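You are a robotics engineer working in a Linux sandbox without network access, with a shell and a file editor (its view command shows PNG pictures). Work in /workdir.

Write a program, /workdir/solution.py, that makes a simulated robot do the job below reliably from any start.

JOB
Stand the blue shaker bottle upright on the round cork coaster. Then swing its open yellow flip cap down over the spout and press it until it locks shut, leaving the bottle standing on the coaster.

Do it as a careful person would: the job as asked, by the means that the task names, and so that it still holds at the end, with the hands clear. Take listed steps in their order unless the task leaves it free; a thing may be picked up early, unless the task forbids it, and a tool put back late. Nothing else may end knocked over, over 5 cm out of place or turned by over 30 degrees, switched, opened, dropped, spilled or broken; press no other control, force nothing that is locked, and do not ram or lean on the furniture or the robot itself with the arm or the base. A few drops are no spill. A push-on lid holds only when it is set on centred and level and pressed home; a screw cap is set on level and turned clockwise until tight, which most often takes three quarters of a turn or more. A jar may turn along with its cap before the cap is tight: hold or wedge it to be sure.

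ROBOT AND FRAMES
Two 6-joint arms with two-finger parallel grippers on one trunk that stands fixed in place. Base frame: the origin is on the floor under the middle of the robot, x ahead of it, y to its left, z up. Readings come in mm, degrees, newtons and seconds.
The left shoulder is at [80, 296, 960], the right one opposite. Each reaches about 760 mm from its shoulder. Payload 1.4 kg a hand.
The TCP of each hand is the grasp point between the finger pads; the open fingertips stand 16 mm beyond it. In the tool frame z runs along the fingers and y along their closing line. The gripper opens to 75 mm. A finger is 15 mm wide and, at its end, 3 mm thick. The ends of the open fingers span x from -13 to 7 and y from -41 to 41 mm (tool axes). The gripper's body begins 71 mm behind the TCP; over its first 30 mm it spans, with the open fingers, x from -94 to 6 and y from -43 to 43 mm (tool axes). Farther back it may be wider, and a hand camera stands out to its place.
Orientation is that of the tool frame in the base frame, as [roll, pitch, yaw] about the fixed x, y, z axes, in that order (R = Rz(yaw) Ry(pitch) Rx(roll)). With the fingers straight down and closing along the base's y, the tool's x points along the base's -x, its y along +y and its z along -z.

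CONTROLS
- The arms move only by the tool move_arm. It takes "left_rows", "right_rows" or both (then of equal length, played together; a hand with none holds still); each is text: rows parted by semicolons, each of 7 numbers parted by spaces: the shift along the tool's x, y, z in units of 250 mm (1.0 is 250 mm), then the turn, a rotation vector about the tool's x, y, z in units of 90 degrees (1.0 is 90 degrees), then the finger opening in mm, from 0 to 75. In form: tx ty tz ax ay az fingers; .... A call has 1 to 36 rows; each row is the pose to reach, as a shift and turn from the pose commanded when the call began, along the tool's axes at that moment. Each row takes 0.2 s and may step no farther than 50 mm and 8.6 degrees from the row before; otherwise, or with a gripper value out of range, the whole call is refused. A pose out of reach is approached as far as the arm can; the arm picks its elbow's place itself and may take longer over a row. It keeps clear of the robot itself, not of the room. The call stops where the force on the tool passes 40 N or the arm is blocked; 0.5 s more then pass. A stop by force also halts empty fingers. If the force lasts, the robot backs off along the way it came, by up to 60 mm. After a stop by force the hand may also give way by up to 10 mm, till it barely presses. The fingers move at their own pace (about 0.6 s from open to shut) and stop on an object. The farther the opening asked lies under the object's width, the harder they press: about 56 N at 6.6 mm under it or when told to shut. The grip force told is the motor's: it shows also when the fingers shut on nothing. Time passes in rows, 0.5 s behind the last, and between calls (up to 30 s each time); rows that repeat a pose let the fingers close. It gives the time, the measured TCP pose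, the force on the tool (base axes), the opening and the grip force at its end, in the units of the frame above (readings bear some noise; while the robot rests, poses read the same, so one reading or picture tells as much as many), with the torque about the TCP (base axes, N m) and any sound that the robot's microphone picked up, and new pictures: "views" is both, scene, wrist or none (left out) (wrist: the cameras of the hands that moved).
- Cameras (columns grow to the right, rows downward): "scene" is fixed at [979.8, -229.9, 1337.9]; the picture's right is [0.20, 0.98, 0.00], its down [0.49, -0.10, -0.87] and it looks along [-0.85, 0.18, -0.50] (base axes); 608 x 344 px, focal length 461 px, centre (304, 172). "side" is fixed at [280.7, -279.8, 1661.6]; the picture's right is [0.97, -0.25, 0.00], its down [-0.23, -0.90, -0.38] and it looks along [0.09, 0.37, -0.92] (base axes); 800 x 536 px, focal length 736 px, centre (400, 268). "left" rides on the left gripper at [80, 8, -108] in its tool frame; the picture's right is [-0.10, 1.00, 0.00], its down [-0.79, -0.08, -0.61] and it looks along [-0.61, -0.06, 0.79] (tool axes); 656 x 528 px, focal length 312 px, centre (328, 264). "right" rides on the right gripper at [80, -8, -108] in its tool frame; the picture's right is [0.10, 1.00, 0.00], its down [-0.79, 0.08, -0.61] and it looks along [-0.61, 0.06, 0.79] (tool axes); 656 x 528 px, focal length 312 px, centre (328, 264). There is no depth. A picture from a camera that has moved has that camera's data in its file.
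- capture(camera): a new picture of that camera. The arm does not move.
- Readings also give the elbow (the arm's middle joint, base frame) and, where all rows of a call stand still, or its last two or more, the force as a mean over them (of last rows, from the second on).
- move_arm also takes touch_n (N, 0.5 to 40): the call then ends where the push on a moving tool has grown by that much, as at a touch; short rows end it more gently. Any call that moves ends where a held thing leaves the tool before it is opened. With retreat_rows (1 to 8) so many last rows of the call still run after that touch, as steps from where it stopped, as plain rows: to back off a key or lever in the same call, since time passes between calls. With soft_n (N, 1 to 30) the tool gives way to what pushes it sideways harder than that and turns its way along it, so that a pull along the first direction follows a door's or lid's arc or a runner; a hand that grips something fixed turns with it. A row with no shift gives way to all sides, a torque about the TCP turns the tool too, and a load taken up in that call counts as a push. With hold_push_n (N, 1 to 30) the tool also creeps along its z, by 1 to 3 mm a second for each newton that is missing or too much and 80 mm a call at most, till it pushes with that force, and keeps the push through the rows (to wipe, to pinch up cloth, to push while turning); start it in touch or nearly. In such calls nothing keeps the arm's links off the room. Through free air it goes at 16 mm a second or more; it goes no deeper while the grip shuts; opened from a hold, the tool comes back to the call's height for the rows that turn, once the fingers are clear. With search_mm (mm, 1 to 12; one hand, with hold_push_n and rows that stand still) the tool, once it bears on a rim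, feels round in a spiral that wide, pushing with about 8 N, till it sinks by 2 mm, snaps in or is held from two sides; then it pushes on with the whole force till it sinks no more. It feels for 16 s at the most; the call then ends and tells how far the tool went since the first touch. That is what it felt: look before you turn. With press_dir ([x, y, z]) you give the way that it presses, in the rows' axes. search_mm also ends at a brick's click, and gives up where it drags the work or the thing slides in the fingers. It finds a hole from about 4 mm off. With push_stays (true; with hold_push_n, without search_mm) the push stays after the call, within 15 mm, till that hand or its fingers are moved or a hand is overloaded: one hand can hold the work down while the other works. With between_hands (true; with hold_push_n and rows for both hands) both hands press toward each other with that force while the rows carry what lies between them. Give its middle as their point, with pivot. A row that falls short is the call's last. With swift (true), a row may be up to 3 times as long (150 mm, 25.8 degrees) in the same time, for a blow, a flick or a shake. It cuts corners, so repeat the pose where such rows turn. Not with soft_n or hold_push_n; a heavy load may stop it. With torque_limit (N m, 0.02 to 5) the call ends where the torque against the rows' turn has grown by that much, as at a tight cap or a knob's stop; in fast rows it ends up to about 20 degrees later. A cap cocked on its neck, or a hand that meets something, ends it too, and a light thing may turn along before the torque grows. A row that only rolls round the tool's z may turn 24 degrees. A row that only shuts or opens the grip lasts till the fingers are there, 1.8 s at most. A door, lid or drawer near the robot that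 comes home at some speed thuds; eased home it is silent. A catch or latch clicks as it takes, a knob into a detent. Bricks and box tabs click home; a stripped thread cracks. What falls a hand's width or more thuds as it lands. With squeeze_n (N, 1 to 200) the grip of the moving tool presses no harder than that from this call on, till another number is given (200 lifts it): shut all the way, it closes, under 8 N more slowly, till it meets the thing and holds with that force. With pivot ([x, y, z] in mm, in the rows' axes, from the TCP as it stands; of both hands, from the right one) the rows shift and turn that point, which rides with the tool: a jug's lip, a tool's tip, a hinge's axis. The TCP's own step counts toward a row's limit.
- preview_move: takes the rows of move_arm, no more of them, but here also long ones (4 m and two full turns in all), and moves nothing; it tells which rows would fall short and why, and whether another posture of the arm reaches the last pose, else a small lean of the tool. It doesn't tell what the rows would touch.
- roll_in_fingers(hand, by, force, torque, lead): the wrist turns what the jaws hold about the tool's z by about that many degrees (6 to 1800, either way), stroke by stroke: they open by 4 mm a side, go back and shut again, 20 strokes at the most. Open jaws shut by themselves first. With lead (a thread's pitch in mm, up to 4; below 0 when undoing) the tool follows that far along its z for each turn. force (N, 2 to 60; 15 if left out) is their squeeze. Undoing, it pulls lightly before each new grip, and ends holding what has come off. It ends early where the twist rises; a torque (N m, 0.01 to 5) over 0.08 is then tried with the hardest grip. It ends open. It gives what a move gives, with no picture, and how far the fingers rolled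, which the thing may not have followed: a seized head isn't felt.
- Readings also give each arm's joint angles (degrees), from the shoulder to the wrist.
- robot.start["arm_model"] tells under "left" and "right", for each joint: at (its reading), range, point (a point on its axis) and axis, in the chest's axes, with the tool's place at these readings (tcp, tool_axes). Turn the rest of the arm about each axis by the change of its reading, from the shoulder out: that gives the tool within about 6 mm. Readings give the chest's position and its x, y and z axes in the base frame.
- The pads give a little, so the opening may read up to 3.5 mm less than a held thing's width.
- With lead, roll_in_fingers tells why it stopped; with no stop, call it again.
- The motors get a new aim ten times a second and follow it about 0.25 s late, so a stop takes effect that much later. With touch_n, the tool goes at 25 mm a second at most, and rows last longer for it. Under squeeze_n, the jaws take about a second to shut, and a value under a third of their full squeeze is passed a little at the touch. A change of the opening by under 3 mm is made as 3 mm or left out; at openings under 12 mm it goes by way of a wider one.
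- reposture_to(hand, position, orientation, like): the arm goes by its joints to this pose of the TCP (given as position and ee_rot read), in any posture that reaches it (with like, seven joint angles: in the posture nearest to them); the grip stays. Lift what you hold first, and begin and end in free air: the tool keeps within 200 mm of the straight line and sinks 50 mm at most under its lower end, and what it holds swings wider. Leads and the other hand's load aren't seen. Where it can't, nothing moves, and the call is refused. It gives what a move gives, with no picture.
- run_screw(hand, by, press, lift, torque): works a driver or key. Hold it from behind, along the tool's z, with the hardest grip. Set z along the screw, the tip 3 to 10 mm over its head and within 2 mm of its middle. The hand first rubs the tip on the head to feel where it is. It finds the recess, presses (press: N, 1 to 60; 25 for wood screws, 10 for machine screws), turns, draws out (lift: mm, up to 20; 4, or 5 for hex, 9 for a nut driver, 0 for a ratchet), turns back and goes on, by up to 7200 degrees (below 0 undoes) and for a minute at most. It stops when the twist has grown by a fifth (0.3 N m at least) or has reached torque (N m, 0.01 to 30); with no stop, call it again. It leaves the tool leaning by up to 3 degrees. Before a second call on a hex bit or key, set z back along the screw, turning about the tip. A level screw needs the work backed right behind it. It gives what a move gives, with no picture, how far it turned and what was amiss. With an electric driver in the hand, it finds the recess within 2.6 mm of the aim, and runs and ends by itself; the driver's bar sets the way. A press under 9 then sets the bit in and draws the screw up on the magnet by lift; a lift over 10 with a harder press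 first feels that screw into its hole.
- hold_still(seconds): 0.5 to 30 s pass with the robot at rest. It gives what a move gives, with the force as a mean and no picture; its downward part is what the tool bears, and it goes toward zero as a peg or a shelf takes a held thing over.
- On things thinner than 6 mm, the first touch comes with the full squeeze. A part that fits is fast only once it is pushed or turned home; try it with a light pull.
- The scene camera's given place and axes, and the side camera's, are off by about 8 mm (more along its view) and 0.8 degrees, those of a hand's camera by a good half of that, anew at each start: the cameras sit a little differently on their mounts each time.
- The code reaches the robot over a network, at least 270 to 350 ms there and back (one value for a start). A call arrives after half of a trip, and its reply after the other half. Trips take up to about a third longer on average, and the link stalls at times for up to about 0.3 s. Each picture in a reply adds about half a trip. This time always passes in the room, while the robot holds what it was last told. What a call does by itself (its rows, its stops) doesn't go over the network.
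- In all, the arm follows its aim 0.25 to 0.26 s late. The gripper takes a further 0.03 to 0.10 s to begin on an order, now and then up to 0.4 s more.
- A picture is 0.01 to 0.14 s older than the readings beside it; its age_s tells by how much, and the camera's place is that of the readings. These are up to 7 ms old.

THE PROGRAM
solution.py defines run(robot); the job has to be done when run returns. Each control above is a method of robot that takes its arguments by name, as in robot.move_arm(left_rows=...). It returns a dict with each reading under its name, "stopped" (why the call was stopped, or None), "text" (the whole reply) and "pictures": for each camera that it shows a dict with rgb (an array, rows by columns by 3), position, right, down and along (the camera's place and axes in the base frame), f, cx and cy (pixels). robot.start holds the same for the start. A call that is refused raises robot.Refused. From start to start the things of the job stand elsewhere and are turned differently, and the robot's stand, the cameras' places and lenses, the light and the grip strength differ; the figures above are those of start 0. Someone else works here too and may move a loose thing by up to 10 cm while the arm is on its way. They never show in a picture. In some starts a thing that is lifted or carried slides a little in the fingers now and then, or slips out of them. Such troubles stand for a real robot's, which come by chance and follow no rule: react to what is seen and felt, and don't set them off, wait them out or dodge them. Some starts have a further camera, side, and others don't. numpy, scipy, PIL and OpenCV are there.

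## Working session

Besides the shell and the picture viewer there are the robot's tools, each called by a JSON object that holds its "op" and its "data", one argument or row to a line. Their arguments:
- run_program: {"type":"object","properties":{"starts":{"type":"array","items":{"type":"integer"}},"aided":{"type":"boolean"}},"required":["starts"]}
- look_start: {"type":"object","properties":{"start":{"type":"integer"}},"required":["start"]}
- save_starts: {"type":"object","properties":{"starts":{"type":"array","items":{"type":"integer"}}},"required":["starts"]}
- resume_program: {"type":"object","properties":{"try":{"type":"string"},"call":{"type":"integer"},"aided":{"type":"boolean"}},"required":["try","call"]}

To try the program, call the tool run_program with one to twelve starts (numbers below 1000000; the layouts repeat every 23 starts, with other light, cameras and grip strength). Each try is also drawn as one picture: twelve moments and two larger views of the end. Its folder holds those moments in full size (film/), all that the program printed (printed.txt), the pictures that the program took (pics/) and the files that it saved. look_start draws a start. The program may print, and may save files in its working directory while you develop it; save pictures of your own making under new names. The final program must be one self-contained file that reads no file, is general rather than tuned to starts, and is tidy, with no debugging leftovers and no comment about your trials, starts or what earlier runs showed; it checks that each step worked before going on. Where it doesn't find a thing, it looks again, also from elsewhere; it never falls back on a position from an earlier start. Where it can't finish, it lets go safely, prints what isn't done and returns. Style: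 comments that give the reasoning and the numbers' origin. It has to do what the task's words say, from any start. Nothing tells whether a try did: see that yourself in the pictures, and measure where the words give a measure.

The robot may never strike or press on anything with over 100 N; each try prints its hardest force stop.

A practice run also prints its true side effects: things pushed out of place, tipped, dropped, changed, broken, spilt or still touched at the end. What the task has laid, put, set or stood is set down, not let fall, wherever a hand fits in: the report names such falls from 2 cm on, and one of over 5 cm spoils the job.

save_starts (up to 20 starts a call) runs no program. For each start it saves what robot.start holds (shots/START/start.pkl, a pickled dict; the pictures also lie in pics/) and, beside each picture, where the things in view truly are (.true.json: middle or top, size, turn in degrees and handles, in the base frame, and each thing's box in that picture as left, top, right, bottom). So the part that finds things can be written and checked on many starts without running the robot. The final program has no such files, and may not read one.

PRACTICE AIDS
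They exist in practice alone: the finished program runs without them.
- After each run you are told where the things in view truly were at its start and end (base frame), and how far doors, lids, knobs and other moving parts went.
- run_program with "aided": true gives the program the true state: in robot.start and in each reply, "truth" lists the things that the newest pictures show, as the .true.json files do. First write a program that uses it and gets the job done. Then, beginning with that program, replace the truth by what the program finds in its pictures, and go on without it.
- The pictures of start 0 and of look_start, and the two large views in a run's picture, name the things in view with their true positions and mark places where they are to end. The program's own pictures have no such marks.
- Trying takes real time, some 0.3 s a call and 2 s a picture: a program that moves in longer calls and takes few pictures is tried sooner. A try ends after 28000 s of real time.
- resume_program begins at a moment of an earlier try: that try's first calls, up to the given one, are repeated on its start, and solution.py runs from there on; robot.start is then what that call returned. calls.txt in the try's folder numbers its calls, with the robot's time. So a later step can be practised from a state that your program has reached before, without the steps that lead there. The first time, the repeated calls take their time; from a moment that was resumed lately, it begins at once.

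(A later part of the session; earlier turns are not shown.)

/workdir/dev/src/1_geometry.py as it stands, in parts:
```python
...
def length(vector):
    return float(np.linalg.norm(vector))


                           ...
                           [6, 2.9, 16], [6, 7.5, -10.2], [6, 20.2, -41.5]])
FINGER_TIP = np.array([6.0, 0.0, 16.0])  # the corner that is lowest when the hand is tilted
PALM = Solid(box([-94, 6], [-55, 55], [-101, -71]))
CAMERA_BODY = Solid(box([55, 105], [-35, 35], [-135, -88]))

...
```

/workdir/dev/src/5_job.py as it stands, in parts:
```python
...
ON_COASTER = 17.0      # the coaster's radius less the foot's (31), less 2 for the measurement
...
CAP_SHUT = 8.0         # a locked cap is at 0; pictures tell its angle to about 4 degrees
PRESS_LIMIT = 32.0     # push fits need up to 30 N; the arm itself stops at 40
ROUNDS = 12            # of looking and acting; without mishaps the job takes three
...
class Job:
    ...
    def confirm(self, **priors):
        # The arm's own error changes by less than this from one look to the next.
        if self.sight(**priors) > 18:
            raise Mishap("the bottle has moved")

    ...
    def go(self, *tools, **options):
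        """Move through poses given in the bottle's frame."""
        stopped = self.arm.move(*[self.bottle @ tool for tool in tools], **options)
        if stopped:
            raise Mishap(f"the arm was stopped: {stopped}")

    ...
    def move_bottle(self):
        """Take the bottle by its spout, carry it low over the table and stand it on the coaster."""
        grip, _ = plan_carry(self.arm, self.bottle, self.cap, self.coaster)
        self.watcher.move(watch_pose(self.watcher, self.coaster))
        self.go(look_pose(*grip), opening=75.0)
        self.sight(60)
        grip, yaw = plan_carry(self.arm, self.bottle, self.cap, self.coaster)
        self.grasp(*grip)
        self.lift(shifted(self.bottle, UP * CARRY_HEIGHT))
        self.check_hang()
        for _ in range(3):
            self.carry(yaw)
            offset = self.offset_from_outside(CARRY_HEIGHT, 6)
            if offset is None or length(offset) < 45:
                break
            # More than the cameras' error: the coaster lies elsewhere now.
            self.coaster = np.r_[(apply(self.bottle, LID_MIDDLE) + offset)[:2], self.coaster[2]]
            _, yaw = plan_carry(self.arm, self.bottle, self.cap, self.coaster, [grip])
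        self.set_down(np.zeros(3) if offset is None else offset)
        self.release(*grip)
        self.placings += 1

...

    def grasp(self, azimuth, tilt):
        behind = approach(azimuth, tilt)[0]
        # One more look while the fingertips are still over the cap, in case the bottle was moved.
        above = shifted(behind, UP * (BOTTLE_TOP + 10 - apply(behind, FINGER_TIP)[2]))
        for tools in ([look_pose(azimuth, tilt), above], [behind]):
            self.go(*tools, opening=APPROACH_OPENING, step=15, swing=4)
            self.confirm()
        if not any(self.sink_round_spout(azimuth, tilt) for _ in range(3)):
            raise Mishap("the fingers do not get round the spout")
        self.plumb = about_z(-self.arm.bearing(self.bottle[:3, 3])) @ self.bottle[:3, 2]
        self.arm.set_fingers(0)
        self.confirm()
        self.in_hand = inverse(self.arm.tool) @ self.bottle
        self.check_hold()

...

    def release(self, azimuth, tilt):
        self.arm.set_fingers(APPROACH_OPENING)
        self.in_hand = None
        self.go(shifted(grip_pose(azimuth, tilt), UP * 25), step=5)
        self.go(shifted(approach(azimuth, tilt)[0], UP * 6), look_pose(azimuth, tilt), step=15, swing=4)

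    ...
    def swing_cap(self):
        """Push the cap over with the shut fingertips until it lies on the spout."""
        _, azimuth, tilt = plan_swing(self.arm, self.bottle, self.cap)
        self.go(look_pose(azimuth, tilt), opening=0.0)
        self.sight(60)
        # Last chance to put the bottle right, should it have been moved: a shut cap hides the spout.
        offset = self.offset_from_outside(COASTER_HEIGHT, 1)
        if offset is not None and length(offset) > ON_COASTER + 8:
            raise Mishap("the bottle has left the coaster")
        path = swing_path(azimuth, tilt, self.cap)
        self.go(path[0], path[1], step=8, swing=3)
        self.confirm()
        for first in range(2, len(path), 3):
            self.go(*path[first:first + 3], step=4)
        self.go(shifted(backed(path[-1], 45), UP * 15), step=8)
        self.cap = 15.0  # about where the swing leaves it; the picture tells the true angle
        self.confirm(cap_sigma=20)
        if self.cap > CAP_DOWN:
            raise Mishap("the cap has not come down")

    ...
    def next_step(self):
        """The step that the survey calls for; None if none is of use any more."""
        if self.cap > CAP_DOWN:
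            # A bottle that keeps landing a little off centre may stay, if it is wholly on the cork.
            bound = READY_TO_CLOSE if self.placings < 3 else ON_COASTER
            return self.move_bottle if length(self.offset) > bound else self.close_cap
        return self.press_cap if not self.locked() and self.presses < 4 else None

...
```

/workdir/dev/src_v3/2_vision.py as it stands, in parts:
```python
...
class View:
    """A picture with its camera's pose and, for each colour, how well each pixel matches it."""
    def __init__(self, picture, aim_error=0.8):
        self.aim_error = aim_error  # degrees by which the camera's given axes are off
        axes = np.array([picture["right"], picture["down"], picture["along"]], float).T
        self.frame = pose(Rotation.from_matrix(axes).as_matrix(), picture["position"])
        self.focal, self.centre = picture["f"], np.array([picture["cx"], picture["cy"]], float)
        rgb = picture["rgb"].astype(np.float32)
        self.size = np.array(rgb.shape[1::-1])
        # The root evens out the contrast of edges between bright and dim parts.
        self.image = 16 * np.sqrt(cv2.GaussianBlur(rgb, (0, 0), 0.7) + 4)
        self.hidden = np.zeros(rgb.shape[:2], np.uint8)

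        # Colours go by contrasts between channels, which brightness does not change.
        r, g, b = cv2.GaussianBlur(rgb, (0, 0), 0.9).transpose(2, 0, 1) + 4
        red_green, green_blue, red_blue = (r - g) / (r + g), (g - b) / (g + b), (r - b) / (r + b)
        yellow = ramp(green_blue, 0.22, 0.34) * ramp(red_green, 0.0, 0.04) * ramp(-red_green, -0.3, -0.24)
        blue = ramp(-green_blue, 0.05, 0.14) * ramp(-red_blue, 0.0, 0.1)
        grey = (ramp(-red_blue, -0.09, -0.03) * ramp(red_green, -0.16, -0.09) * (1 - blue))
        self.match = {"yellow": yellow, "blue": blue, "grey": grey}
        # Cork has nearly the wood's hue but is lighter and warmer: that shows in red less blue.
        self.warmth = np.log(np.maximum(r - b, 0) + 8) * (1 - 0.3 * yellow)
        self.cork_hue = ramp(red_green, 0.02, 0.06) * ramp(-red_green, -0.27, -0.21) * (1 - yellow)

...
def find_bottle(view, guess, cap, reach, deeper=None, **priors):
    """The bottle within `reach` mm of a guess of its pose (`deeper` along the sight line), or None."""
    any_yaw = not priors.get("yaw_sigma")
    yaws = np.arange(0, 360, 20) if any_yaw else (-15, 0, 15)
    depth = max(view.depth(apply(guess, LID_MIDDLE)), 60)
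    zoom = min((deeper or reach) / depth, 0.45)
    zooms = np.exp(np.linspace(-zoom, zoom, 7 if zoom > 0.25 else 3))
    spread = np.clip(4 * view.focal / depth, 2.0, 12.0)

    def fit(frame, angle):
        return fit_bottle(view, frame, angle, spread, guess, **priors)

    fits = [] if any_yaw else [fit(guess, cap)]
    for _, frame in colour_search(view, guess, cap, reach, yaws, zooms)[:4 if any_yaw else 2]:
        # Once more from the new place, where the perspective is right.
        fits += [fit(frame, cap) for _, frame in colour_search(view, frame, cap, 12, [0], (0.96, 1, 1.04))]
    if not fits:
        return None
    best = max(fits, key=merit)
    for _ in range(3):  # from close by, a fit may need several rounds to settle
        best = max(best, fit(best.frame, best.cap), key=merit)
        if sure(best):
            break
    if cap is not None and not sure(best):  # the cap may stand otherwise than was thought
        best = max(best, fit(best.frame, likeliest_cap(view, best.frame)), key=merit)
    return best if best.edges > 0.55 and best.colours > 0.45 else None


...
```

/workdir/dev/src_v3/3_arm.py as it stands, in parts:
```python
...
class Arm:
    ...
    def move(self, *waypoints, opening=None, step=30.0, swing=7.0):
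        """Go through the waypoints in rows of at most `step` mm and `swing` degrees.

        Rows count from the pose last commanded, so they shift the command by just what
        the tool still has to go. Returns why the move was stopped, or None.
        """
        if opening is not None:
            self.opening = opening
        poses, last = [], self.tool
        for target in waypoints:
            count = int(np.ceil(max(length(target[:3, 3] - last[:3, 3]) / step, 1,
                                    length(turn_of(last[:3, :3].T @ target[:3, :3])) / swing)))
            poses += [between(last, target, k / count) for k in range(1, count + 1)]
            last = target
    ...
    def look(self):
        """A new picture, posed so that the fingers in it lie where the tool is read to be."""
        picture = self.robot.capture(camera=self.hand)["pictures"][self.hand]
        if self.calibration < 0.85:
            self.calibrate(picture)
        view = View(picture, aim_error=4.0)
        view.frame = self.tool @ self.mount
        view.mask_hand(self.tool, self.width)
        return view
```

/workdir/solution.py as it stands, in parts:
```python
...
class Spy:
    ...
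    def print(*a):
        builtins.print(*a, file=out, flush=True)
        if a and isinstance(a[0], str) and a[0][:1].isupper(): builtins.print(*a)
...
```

```bash
cd /workdir/dev && python - <<'EOF'
def edit(p, pairs):
    s=open(p).read()
    for a,b in pairs:
        assert s.count(a)==1,(p,a,s.count(a))
        s=s.replace(a,b)
    open(p,'w').write(s)
edit('src/5_job.py',[
("PRESS_LIMIT = 32.0     # push fits need up to 30 N; the arm itself stops at 40","PRESS_LIMIT = 24.0     # three times what the catch takes; more would only push the bottle along"),
("self.presses < 4","self.presses < 3"),
("            # More than the cameras' error: the coaster lies elsewhere now.","            # Over 45 mm is more than the cameras' and the arm's errors: the coaster lies elsewhere now."),
("        # The arm's own error changes by less than this from one look to the next.\n","        \"\"\"Refit the bottle; the arm's own error changes by less than 18 mm from one look to the next.\"\"\"\n"),
("    def grasp(self, azimuth, tilt):\n","    def grasp(self, azimuth, tilt):\n        \"\"\"Come down round the spout and shut the fingers on it.\"\"\"\n"),
("    def release(self, azimuth, tilt):\n","    def release(self, azimuth, tilt):\n        \"\"\"Open, rise clear of the spout, and leave the way the hand came.\"\"\"\n"),
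("        if offset is not None and length(offset) > ON_COASTER + 8:\n","        if offset is not None and length(offset) > ON_COASTER + 8:  # the hand spoils these views a little\n"),
])
edit('src/2_vision.py',[
("        # Colours go by contrasts between channels, which brightness does not change.\n","        # Colours go by contrasts between channels, which brightness does not change. The\n        # bounds enclose each part's pixels with room for a camera's colour cast.\n"),
("    return best if best.edges > 0.55 and best.colours > 0.45 else None\n","    # Chance edges bear out up to half of an outline, so a true fit has to do better.\n    return best if best.edges > 0.55 and best.colours > 0.45 else None\n"),
])
edit('src/1_geometry.py',[
("FINGER_TIP = np.array([6.0, 0.0, 16.0])  # the corner that is lowest when the hand is tilted\n","FINGER_TIP = np.array([6.0, 0.0, 16.0])  # the corner that is lowest when the hand is tilted\n# The gripper's body and its camera are where the robot's data put them, with some room.\n"),
])
edit('src/3_arm.py',[
("        view = View(picture, aim_error=4.0)\n","        view = View(picture, aim_error=4.0)  # a hand lies 2 to 6 degrees from where it is read\n"),
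("        the tool still has to go. Returns why the move was stopped, or None.\n","        the tool still has to go. A call takes 36 rows, in units of 250 mm and 90 degrees.\n        Returns why the move was stopped, or None.\n"),
])
EOF
./mk.sh src/[1-5]*.py; cd ..; wc -l solution.py; awk 'length>118' solution.py; python - <<'EOF'
import ast,re
src=open('/workdir/solution.py').read();t=ast.parse(src)
names=set()
for n in ast.walk(t):
    if isinstance(n,(ast.FunctionDef,ast.ClassDef)): names.add(n.name)
    elif isinstance(n,ast.Name) and isinstance(n.ctx,ast.Store): names.add(n.id)
    elif isinstance(n,ast.Attribute) and isinstance(n.ctx,ast.Store): names.add(n.attr)
    elif isinstance(n,ast.alias): names.add(n.asname or n.name)
    elif isinstance(n,ast.arg): names.add(n.arg)
print([n for n in names if len(re.findall(r'\b'+n+r'\b',src))<2])
print(re.findall(r'truth|open\(|pickle|\bstart \d|trial|earlier',src))
EOF
sed -n '/^# -* the job/,$p' solution.py
```

```text
1362 solution.py
[]
[]
# ------------------------------------------------------------------- the job

WORK_MIDDLE = np.array([500.0, 0.0, TABLE_GUESS])  # the middle of what both arms reach
# Places whose views together cover that reach, for a thing that is hidden at first.
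LOOKOUTS = [WORK_MIDDLE + shift for shift in ([100, -250, 40], [100, 0, 40], [-80, 150, 40])]
SAFE_HEIGHT = BOTTLE_TOP + 30  # the TCP passes over the bottle even if the arm sags
ON_COASTER = 17.0      # the coaster's radius less the foot's (31), less 2 for the measurement
READY_TO_CLOSE = 11.0  # leaves room for the few mm by which closing the cap shifts the bottle
WELL_CENTRED = 7.0     # aimed at before letting go; the joints' friction allows little better
CAP_DOWN = 30.0        # below this angle the cap lies on the spout and only needs pressing
CAP_SHUT = 8.0         # a locked cap is at 0; pictures tell its angle to about 4 degrees
PRESS_LIMIT = 24.0     # three times what the catch takes; more would only push the bottle along
ROUNDS = 12            # of looking and acting; without mishaps the job takes three

# One camera's measurement of a vector, with its sight line and its likely error in mm.
Measure = namedtuple("Measure", "value line error")


def fuse(measures):
    """Weighted mean of measures, less those that disagree with most others.

    A camera is far surer across its sight line than along it.
    """
    def agreeing(one):
        return [other for other in measures if length(other.value - one.value) < 3 * (other.error + one.error)]

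    measures = max(map(agreeing, measures), key=lambda group: (len(group), -min(m.error for m in group)))
    weights = [(np.eye(3) - 0.9 * np.outer(line, line) / (line @ line)) / error ** 2
               for _, line, error in measures]
    return np.linalg.solve(sum(weights), sum(w @ m.value for w, m in zip(weights, measures)))


def place_in(view, sighting):
    place = sighting.frame[:3, 3]
    return Measure(place, place - view.eye, view.doubt(place))


def offset_in(view, bottle, coaster, height, sigma):
    """The level vector from the bottle's foot to the coaster's middle in one view, or None.

    Both are seen by the same camera, so its own error drops out where they are close.
    The foot's height over the table, known to `sigma`, settles the coaster's distance.
    """
    foot, line = bottle.frame[:3, 3], coaster - view.eye
    guess = view.eye + line * (foot[2] - height - view.eye[2]) / line[2]
    found = find_coaster(view, pose(place=guess), 150, sigma, placed(bottle.frame, bottle.cap), 0.35)
    if not found:
        return None
    offset = (found.frame[:3, 3] - foot) * [1, 1, 0]
    pixels = 1 / (bottle.edges * min(found.edges, 1))  # a whole outline is fitted to about a pixel
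    return Measure(offset, foot - view.eye,
                   pixels * view.depth(foot) / view.focal + np.radians(view.aim_error) * length(offset))


class Job:
    """What is known of the things, and the steps that work on them."""

    def __init__(self, robot):
        self.robot = robot
        self.arm, self.watcher = Arm(robot, "right"), Arm(robot, "left")
        self.fixed = [name for name in ("scene", "side") if name in robot.start["pictures"]]
        self.bottle, self.cap = None, CAP_OPEN
        self.coaster = None  # middle of its underside
        self.offset = None   # level vector from the bottle's foot to the coaster's middle
        self.in_hand = None  # the bottle in the tool frame, while it is held
        self.plumb = UP      # the true vertical as the arm reads it when it points straight ahead
        self.placings = self.presses = 0

    # -------------------------------------------------------------- looking

    def outside_views(self):
        """Pictures from all cameras but the working hand's."""
        views = [View(self.robot.capture(camera=name)["pictures"][name]) for name in self.fixed]
        return views + [self.watcher.look()]

    def bottle_near(self, view, cap, deeper=None):
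        """The upright bottle about where it was last seen, by this or any other camera."""
        reach = 20 + 1.5 * view.doubt(self.bottle[:3, 3])
        return find_bottle(view, upright(self.bottle, LID_MIDDLE), cap, reach, deeper,
                           tilt_sigma=2 + view.aim_error, yaw_sigma=8)

    def bottle_in(self, view):
        """The bottle near where it was last seen, or else anywhere on the table."""
        found = None
        if self.bottle is not None:
            found = self.bottle_near(view, self.cap)
        for cap in (CAP_OPEN, 5.0) if self.cap > 60 else (5.0, CAP_OPEN):
            if not sure(found):
                found = max(found, spot_bottle(view, TABLE_GUESS, cap), key=merit)
        return found

    def look_round(self):
        """Find both things afresh in all cameras; tells whether both were seen."""
        bottles, feet, coasters, offsets = [], [], [], []
        for view in self.outside_views() + [self.arm.look()]:
            bottle = self.bottle_in(view)
            coaster = find_coaster(view, pose(place=WORK_MIDDLE), 450, view.doubt(WORK_MIDDLE) / 2,
                                   placed(bottle.frame, bottle.cap) if bottle else (), 0.4)
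            if bottle:
                bottles.append(bottle)
                feet.append(place_in(view, bottle))
            if coaster:
                coasters.append(place_in(view, coaster))
            if bottle and coaster:
                offsets.append(offset_in(view, bottle, coaster.frame[:3, 3], COASTER_HEIGHT, 1))
        if not bottles or not coasters:
            return False
        best = max(bottles, key=merit)
        self.bottle, self.cap = pose(upright(best.frame)[:3, :3], fuse(feet)), best.cap
        self.coaster = fuse(coasters)
        offsets = [offset for offset in offsets if offset]
        self.offset = (fuse(offsets) if offsets else self.coaster - self.bottle[:3, 3]) * [1, 1, 0]
        return True

    def survey(self):
        """Look for both things, if need be from other places too; tells whether both were seen."""
        self.offset = None
        for place in LOOKOUTS * 2:
            if self.look_round():
                return True
            self.stand_back(place)
        return False

    def offset_from_outside(self, height, sigma):
        """From the bottle's foot to the coaster, or None, while the hand is too close to see that low."""
        offsets = []
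        for view in self.outside_views():
            bottle = max((self.bottle_near(view, cap, 25) for cap in (self.cap, None)), key=merit)
            if bottle:
                offsets.append(offset_in(view, bottle, self.coaster, height, sigma))
        offsets = [offset for offset in offsets if offset]
        return fuse(offsets) * [1, 1, 0] if offsets else None

    def sight(self, reach=20.0, **priors):
        """Refit the bottle in the working hand's camera; returns how far it was from the guess."""
        view = self.arm.look()
        found = find_bottle(view, self.bottle, self.cap, reach, yaw_sigma=5, **priors)
        if not sure(found):
            elsewhere = find_bottle(view, self.bottle, self.cap, 130, **priors)
            if merit(elsewhere) > merit(found) + 0.05:
                found = elsewhere
        if not found:
            raise Mishap("the bottle is not where it was")
        moved = length(apply(found.frame, HINGE) - apply(self.bottle, HINGE))
        self.bottle, self.cap = found.frame, found.cap
        return moved

    def confirm(self, **priors):
        """Refit the bottle; the arm's own error changes by less than 18 mm from one look to the next."""
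        if self.sight(**priors) > 18:
            raise Mishap("the bottle has moved")

    # --------------------------------------------------------------- moving

    def go(self, *tools, **options):
        """Move through poses given in the bottle's frame."""
        stopped = self.arm.move(*[self.bottle @ tool for tool in tools], **options)
        if stopped:
            raise Mishap(f"the arm was stopped: {stopped}")

    def tip_error(self, tool):
        """From the fingertips to where a pose would have them, in the bottle's frame."""
        return apply(tool, FINGER_TIP) - apply(inverse(self.bottle) @ self.arm.tool, FINGER_TIP)

    def prepare(self):
        """Raise both hands over the bottle's top; the left one then watches from near its shoulder."""
        for arm in (self.arm, self.watcher):
            arm.calibrate(self.robot.start["pictures"][arm.hand])
            # Back toward the shoulder first, so as not to rise into whatever stands ahead.
            back = np.r_[(arm.base - arm.tool[:3, 3])[:2], 0]
            back *= 60 / length(back)
            arm.move(shifted(arm.tool, back), shifted(arm.tool, back + UP * 120))
        self.watcher.move(watch_pose(self.watcher, WORK_MIDDLE))

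    def stand_back(self, place):
        self.arm.move(overlook_pose(self.arm, place), opening=75.0, step=20, swing=5)

    # ------------------------------------------------------ onto the coaster

    def move_bottle(self):
        """Take the bottle by its spout, carry it low over the table and stand it on the coaster."""
        grip, _ = plan_carry(self.arm, self.bottle, self.cap, self.coaster)
        self.watcher.move(watch_pose(self.watcher, self.coaster))
        self.go(look_pose(*grip), opening=75.0)
        self.sight(60)
        grip, yaw = plan_carry(self.arm, self.bottle, self.cap, self.coaster)
        self.grasp(*grip)
        self.lift(shifted(self.bottle, UP * CARRY_HEIGHT))
        self.check_hang()
        for _ in range(3):
            self.carry(yaw)
            offset = self.offset_from_outside(CARRY_HEIGHT, 6)
            if offset is None or length(offset) < 45:
                break
            # Over 45 mm is more than the cameras' and the arm's errors: the coaster lies elsewhere now.
            self.coaster = np.r_[(apply(self.bottle, LID_MIDDLE) + offset)[:2], self.coaster[2]]
            _, yaw = plan_carry(self.arm, self.bottle, self.cap, self.coaster, [grip])
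        self.set_down(np.zeros(3) if offset is None else offset)
        self.release(*grip)
        self.placings += 1

    def sink_round_spout(self, azimuth, tilt):
        """Bring the open fingertips down to the lid; tells whether the spout is then between the pads.

        The way leads straight down from well above, with a look and a correction after each
        step: joints that keep their direction follow closely, while a reversal is partly
        lost in friction. No correction is made on the lid, where it would rock the bottle.
        """
        grip = grip_pose(azimuth, tilt)
        self.go(shifted(grip, UP * 2 * HOVER), step=8, swing=2)
        self.confirm()
        for height in (HOVER, HOVER - 3, HOVER - 5):
            self.go(shifted(grip, UP * height), step=5, swing=2)
            self.confirm()
            if length(self.tip_error(grip)[:2]) < 4.5:
                break
        for _ in range(4):
            self.go(shifted(grip, -UP * 1.5), step=3, swing=1)
            self.confirm()
            along, across, up = self.tip_error(grip) @ about_z(azimuth)
            if up > -2.5:
                break
        # Within these bounds, at least 4 mm of the spout's height lie between the pads.
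        return up > -4 and abs(along) < 4 and abs(across) < 6.5

    def grasp(self, azimuth, tilt):
        """Come down round the spout and shut the fingers on it."""
        behind = approach(azimuth, tilt)[0]
        # One more look while the fingertips are still over the cap, in case the bottle was moved.
        above = shifted(behind, UP * (BOTTLE_TOP + 10 - apply(behind, FINGER_TIP)[2]))
        for tools in ([look_pose(azimuth, tilt), above], [behind]):
            self.go(*tools, opening=APPROACH_OPENING, step=15, swing=4)
            self.confirm()
        if not any(self.sink_round_spout(azimuth, tilt) for _ in range(3)):
            raise Mishap("the fingers do not get round the spout")
        self.plumb = about_z(-self.arm.bearing(self.bottle[:3, 3])) @ self.bottle[:3, 2]
        self.arm.set_fingers(0)
        self.confirm()
        self.in_hand = inverse(self.arm.tool) @ self.bottle
        self.check_hold()

    def holds(self):
        return abs(self.arm.width - (2 * SPOUT_RADIUS - 2)) < 3.5  # the pads give about 2 mm

    def check_hold(self):
        if not self.holds():
            raise Mishap("the spout is not in the fingers")

    def check_hang(self):
        """See how the bottle hangs now, since it may have slid in the fingers."""
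        found = find_bottle(self.arm.look(), self.bottle, self.cap, 20, tilt_sigma=6, yaw_sigma=5)
        if found:
            self.bottle = found.frame
            self.in_hand = inverse(self.arm.tool) @ self.bottle

    def standing(self, frame, about=(0, 0, 0)):
        """The pose to ask for so that the held bottle is truly upright.

        The hand may lean 6 degrees or more from how it reads, and the bottle tips over at 15.
        That error shows on the standing bottle before it is lifted, and turns with the shoulder.
        """
        return upright(frame, about, about_z(self.arm.bearing(frame[:3, 3])) @ self.plumb)

    def lead(self, *frames, **options):
        """Move the held bottle through poses."""
        stopped = self.arm.move(*[frame @ inverse(self.in_hand) for frame in frames], **options)
        self.bottle = self.arm.tool @ self.in_hand
        if stopped:
            raise Mishap(f"the arm was stopped: {stopped}")
        self.check_hold()

    def lift(self, target):
        """The arm sags under the load, so the rest is asked for until the bottle is up."""
        for _ in range(6):
            self.lead(target, step=5, swing=1.5)
            if self.bottle[2, 3] > target[2, 3] - 4:
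                return
        raise Mishap("the bottle does not come up")

    def carry(self, yaw):
        """Over to the coaster at the present height, in stages that each make up for the sag."""
        first = self.bottle
        last = self.standing(pose(about_z(yaw), [*self.coaster[:2], first[2, 3]]), LID_MIDDLE)
        stages = int(length(last[:3, 3] - first[:3, 3]) / 70) + 1
        for stage in range(1, stages + 1):
            self.lead(between(first, last, stage / stages), step=8, swing=3)
        self.check_hang()

    def lower(self, target):
        """Lower over a place until the bottle stands: the tool then no longer follows.

        Two stalled steps hand the weight over. Before the tool has begun to sink, friction
        alone can swallow three.
        """
        first, stalls = self.bottle[2, 3], 0
        for _ in range(20):
            before = self.bottle[2, 3]
            self.lead(pose(target[:3, :3], [*target[:2, 3], before - 5]), step=2.5, swing=1)
            stalls = stalls + 1 if before - self.bottle[2, 3] < 1.2 else 0
            if stalls >= (2 if first - self.bottle[2, 3] > 5 else 5):
                return
        raise Mishap("the bottle does not come to stand")

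    def set_down(self, offset):
        """Stand the bottle `offset` from where it hangs; if that is off centre, lift it and correct."""
        target = shifted(self.standing(self.bottle), offset)
        for tries_left in (2, 1, 0):
            self.lead(target, step=5, swing=1)
            self.lower(target)
            offset = self.offset_from_outside(COASTER_HEIGHT, 1) if tries_left else None
            if offset is None or length(offset) < WELL_CENTRED:
                return
            target = shifted(self.standing(self.bottle), offset + UP * 15)
            self.lift(shifted(self.bottle, UP * 15))

    def release(self, azimuth, tilt):
        """Open, rise clear of the spout, and leave the way the hand came."""
        self.arm.set_fingers(APPROACH_OPENING)
        self.in_hand = None
        self.go(shifted(grip_pose(azimuth, tilt), UP * 25), step=5)
        self.go(shifted(approach(azimuth, tilt)[0], UP * 6), look_pose(azimuth, tilt), step=15, swing=4)

    # -------------------------------------------------------------- the cap

    def close_cap(self):
        self.swing_cap()
        if not self.locked():
            self.press_cap()

    def swing_cap(self):
        """Push the cap over with the shut fingertips until it lies on the spout."""
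        _, azimuth, tilt = plan_swing(self.arm, self.bottle, self.cap)
        self.go(look_pose(azimuth, tilt), opening=0.0)
        self.sight(60)
        # Last chance to put the bottle right, should it have been moved: a shut cap hides the spout.
        offset = self.offset_from_outside(COASTER_HEIGHT, 1)
        if offset is not None and length(offset) > ON_COASTER + 8:  # the hand spoils these views a little
            raise Mishap("the bottle has left the coaster")
        path = swing_path(azimuth, tilt, self.cap)
        self.go(path[0], path[1], step=8, swing=3)
        self.confirm()
        for first in range(2, len(path), 3):
            self.go(*path[first:first + 3], step=4)
        self.go(shifted(backed(path[-1], 45), UP * 15), step=8)
        self.cap = 15.0  # about where the swing leaves it; the picture tells the true angle
        self.confirm(cap_sigma=20)
        if self.cap > CAP_DOWN:
            raise Mishap("the cap has not come down")

    def press_cap(self):
        """Press straight down over the spout, step by step, until the catch clicks."""
        azimuth, tilt = plan_press(self.arm, self.bottle)
        contact = press_pose(azimuth, tilt, self.cap)
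        clear = shifted(backed(contact, 40), UP * 5)
        self.go(clear, opening=0.0, step=10, swing=4)
        self.sight(40)
        self.go(shifted(contact, UP * 10), step=5)
        self.confirm()
        # The target keeps its place over the table: a pressing arm would creep outward.
        target, clicks = self.bottle @ contact, self.arm.clicks
        for _ in range(30):
            target[2, 3] = self.arm.tool[2, 3] - 5
            stopped = self.arm.move(target, step=2.5, swing=1)
            if stopped or self.arm.clicks > clicks or self.arm.force[2] > PRESS_LIMIT:
                break
        self.presses += 1
        # Ease off the same way, so that the bottle is not dragged.
        for _ in range(30):
            target[2, 3] = self.arm.tool[2, 3] + 8
            self.arm.move(target, step=4, swing=1)
            if self.tip_error(contact)[2] < 0:
                break
        self.go(clear, step=10)
        self.cap = 0.0 if self.arm.clicks else self.cap
        self.confirm(cap_sigma=20)

    def locked(self):
        """A cap that only rests on its catch looks nearly shut, so the click is needed too."""
        return self.arm.clicks > 0 and self.cap < CAP_SHUT

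    # ------------------------------------------------------------- the whole

    def next_step(self):
        """The step that the survey calls for; None if none is of use any more."""
        if self.cap > CAP_DOWN:
            # A bottle that keeps landing a little off centre may stay, if it is wholly on the cork.
            bound = READY_TO_CLOSE if self.placings < 3 else ON_COASTER
            return self.move_bottle if length(self.offset) > bound else self.close_cap
        return self.press_cap if not self.locked() and self.presses < 3 else None

    def let_go(self):
        """Set down what is held and draw the hand out the way it came."""
        if self.in_hand is not None and self.holds():
            with suppress(Mishap):
                self.lower(self.standing(self.bottle))
            self.arm.set_fingers(APPROACH_OPENING)
        self.in_hand = None
        safe = self.bottle[2, 3] + SAFE_HEIGHT
        missing = safe - self.arm.tool[2, 3]
        if missing > 15:
            raised = shifted(self.arm.tool, UP * 20)
            out = backed(raised, min(missing, 60))
            self.arm.move(raised, out, pose(out[:3, :3], [*out[:2, 3], safe]), step=8)

    def report(self):
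        """What the last survey found."""
        left = []
        if self.offset is None:
            left.append("the upright bottle or the coaster is not to be seen")
        elif length(self.offset) > ON_COASTER:
            left.append("the bottle does not stand on the coaster")
        if not self.locked():
            left.append("the cap is not locked")
        if left:
            return "Not done: " + "; ".join(left) + "."
        return "Done: the bottle stands on the coaster and its cap is locked."


def run(robot):
    """Look, take the step that is due, stand back, and look again to see that it worked."""
    job = Job(robot)
    job.prepare()
    for rounds_left in reversed(range(ROUNDS)):
        step = job.next_step() if job.survey() else None
        if step is None or not rounds_left:
            break
        try:
            step()
        except Mishap as mishap:
            print("Backing off:", mishap)
            job.let_go()
        job.stand_back(job.bottle[:3, 3])
    print(job.report())
```

```bash
cd /workdir/runs && for d in 014* 015* 016* 018* 019* 020* 021* 022_start2*; do awk '/>> swing_cap/{f=1} f&&/offset_from_outside/{print; exit}' $d/trace.txt; done | sed 's/.*outside//' | python -c "
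import sys,numpy as np
v=[np.hypot(*[float(x) for x in l.strip(' []\n').split()[:2]]) if '[' in l else -1 for l in sys.stdin];print(len(v),np.sort(v).round(0))"
```

```text
40 [1. 2. 2. 2. 2. 2. 3. 3. 3. 4. 4. 4. 4. 4. 4. 5. 5. 5. 5. 5. 5. 5. 5. 5.
 5. 5. 6. 6. 6. 6. 6. 7. 7. 7. 7. 8. 8. 8. 8. 8.]
```

{"op": "run_program", "data": {
  "starts": [20012]
}}

```text
start 20012: the program ran to its end; ended at 206 s after 115 calls; force stops 0; side effects: none; picture: runs/023_start20012/film.png
truly, at the start (base frame, mm): shaker bottle middle [704.0, -129.0, 789.0], turned -59.0 degrees; coaster middle [371.0, 120.0, 708.0], turned 84.0 degrees; flip cap middle [745.0, -104.0, 930.0], turned to 120.0 degrees (shut 0.0, open 140.0); pothos in a red pot middle [512.0, 425.0, 884.0], turned -45.0 degrees; plant saucer middle [520.0, 435.0, 714.0], turned -45.0 degrees; second walnut drawer middle [575.0, -177.0, 622.0], slid to 0.0 (shut 0.0, open 270.0); shaker lid middle [704.0, -129.0, 881.0], turned -59.0 degrees; dark cloth middle [358.0, 637.0, 721.0], its own corners [[330.0, 637.0, 706.0], [334.0, 561.0, 721.0], [474.0, 602.0, 706.0], [372.0, 707.0, 706.0]], 37% lying open; carry loop middle [743.0, -105.0, 907.0], turned to 80.0 degrees (shut 0.0, open 95.0)
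truly, at the end (base frame, mm): shaker bottle middle [374.0, 128.0, 795.0], turned 43.0 degrees; coaster middle [371.0, 122.0, 708.0], turned 84.0 degrees; flip cap middle [382.0, 120.0, 913.0], turned to -0.0 degrees (shut 0.0, open 140.0); carry loop middle [343.0, 162.0, 912.0], turned to 81.0 degrees (shut 0.0, open 95.0); shaker lid middle [374.0, 128.0, 887.0], turned 43.0 degrees; pothos in a red pot middle [512.0, 425.0, 884.0], turned -45.0 degrees; plant saucer middle [520.0, 435.0, 714.0], turned -45.0 degrees; dark cloth middle [358.0, 637.0, 721.0], its own corners [[330.0, 637.0, 706.0], [334.0, 561.0, 721.0], [474.0, 602.0, 706.0], [372.0, 707.0, 706.0]], 37% lying open
truly, parts that move: flip cap turns from 0 (shut) to 140 (open) degrees: 120 at the start, -0 to 121.2 on the way, -0 at the end; second walnut drawer slides from 0 (shut) to 270 (open) mm: 0 at the start, 0 to 0 on the way, 0 at the end; carry loop turns from 0 (shut) to 95 (open) degrees: 80 at the start, 80 to 81 on the way, 81 at the end; first walnut drawer slides from 0 (shut) to 270 (open) mm: 0 at the start, 0 to 0 on the way, 0 at the end; spray bottle trigger turns from 0 (shut) to 20 (open) degrees: -0 at the start, -0 to -0 on the way, -0 at the end
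Done: the bottle stands on the coaster and its cap is locked.
```

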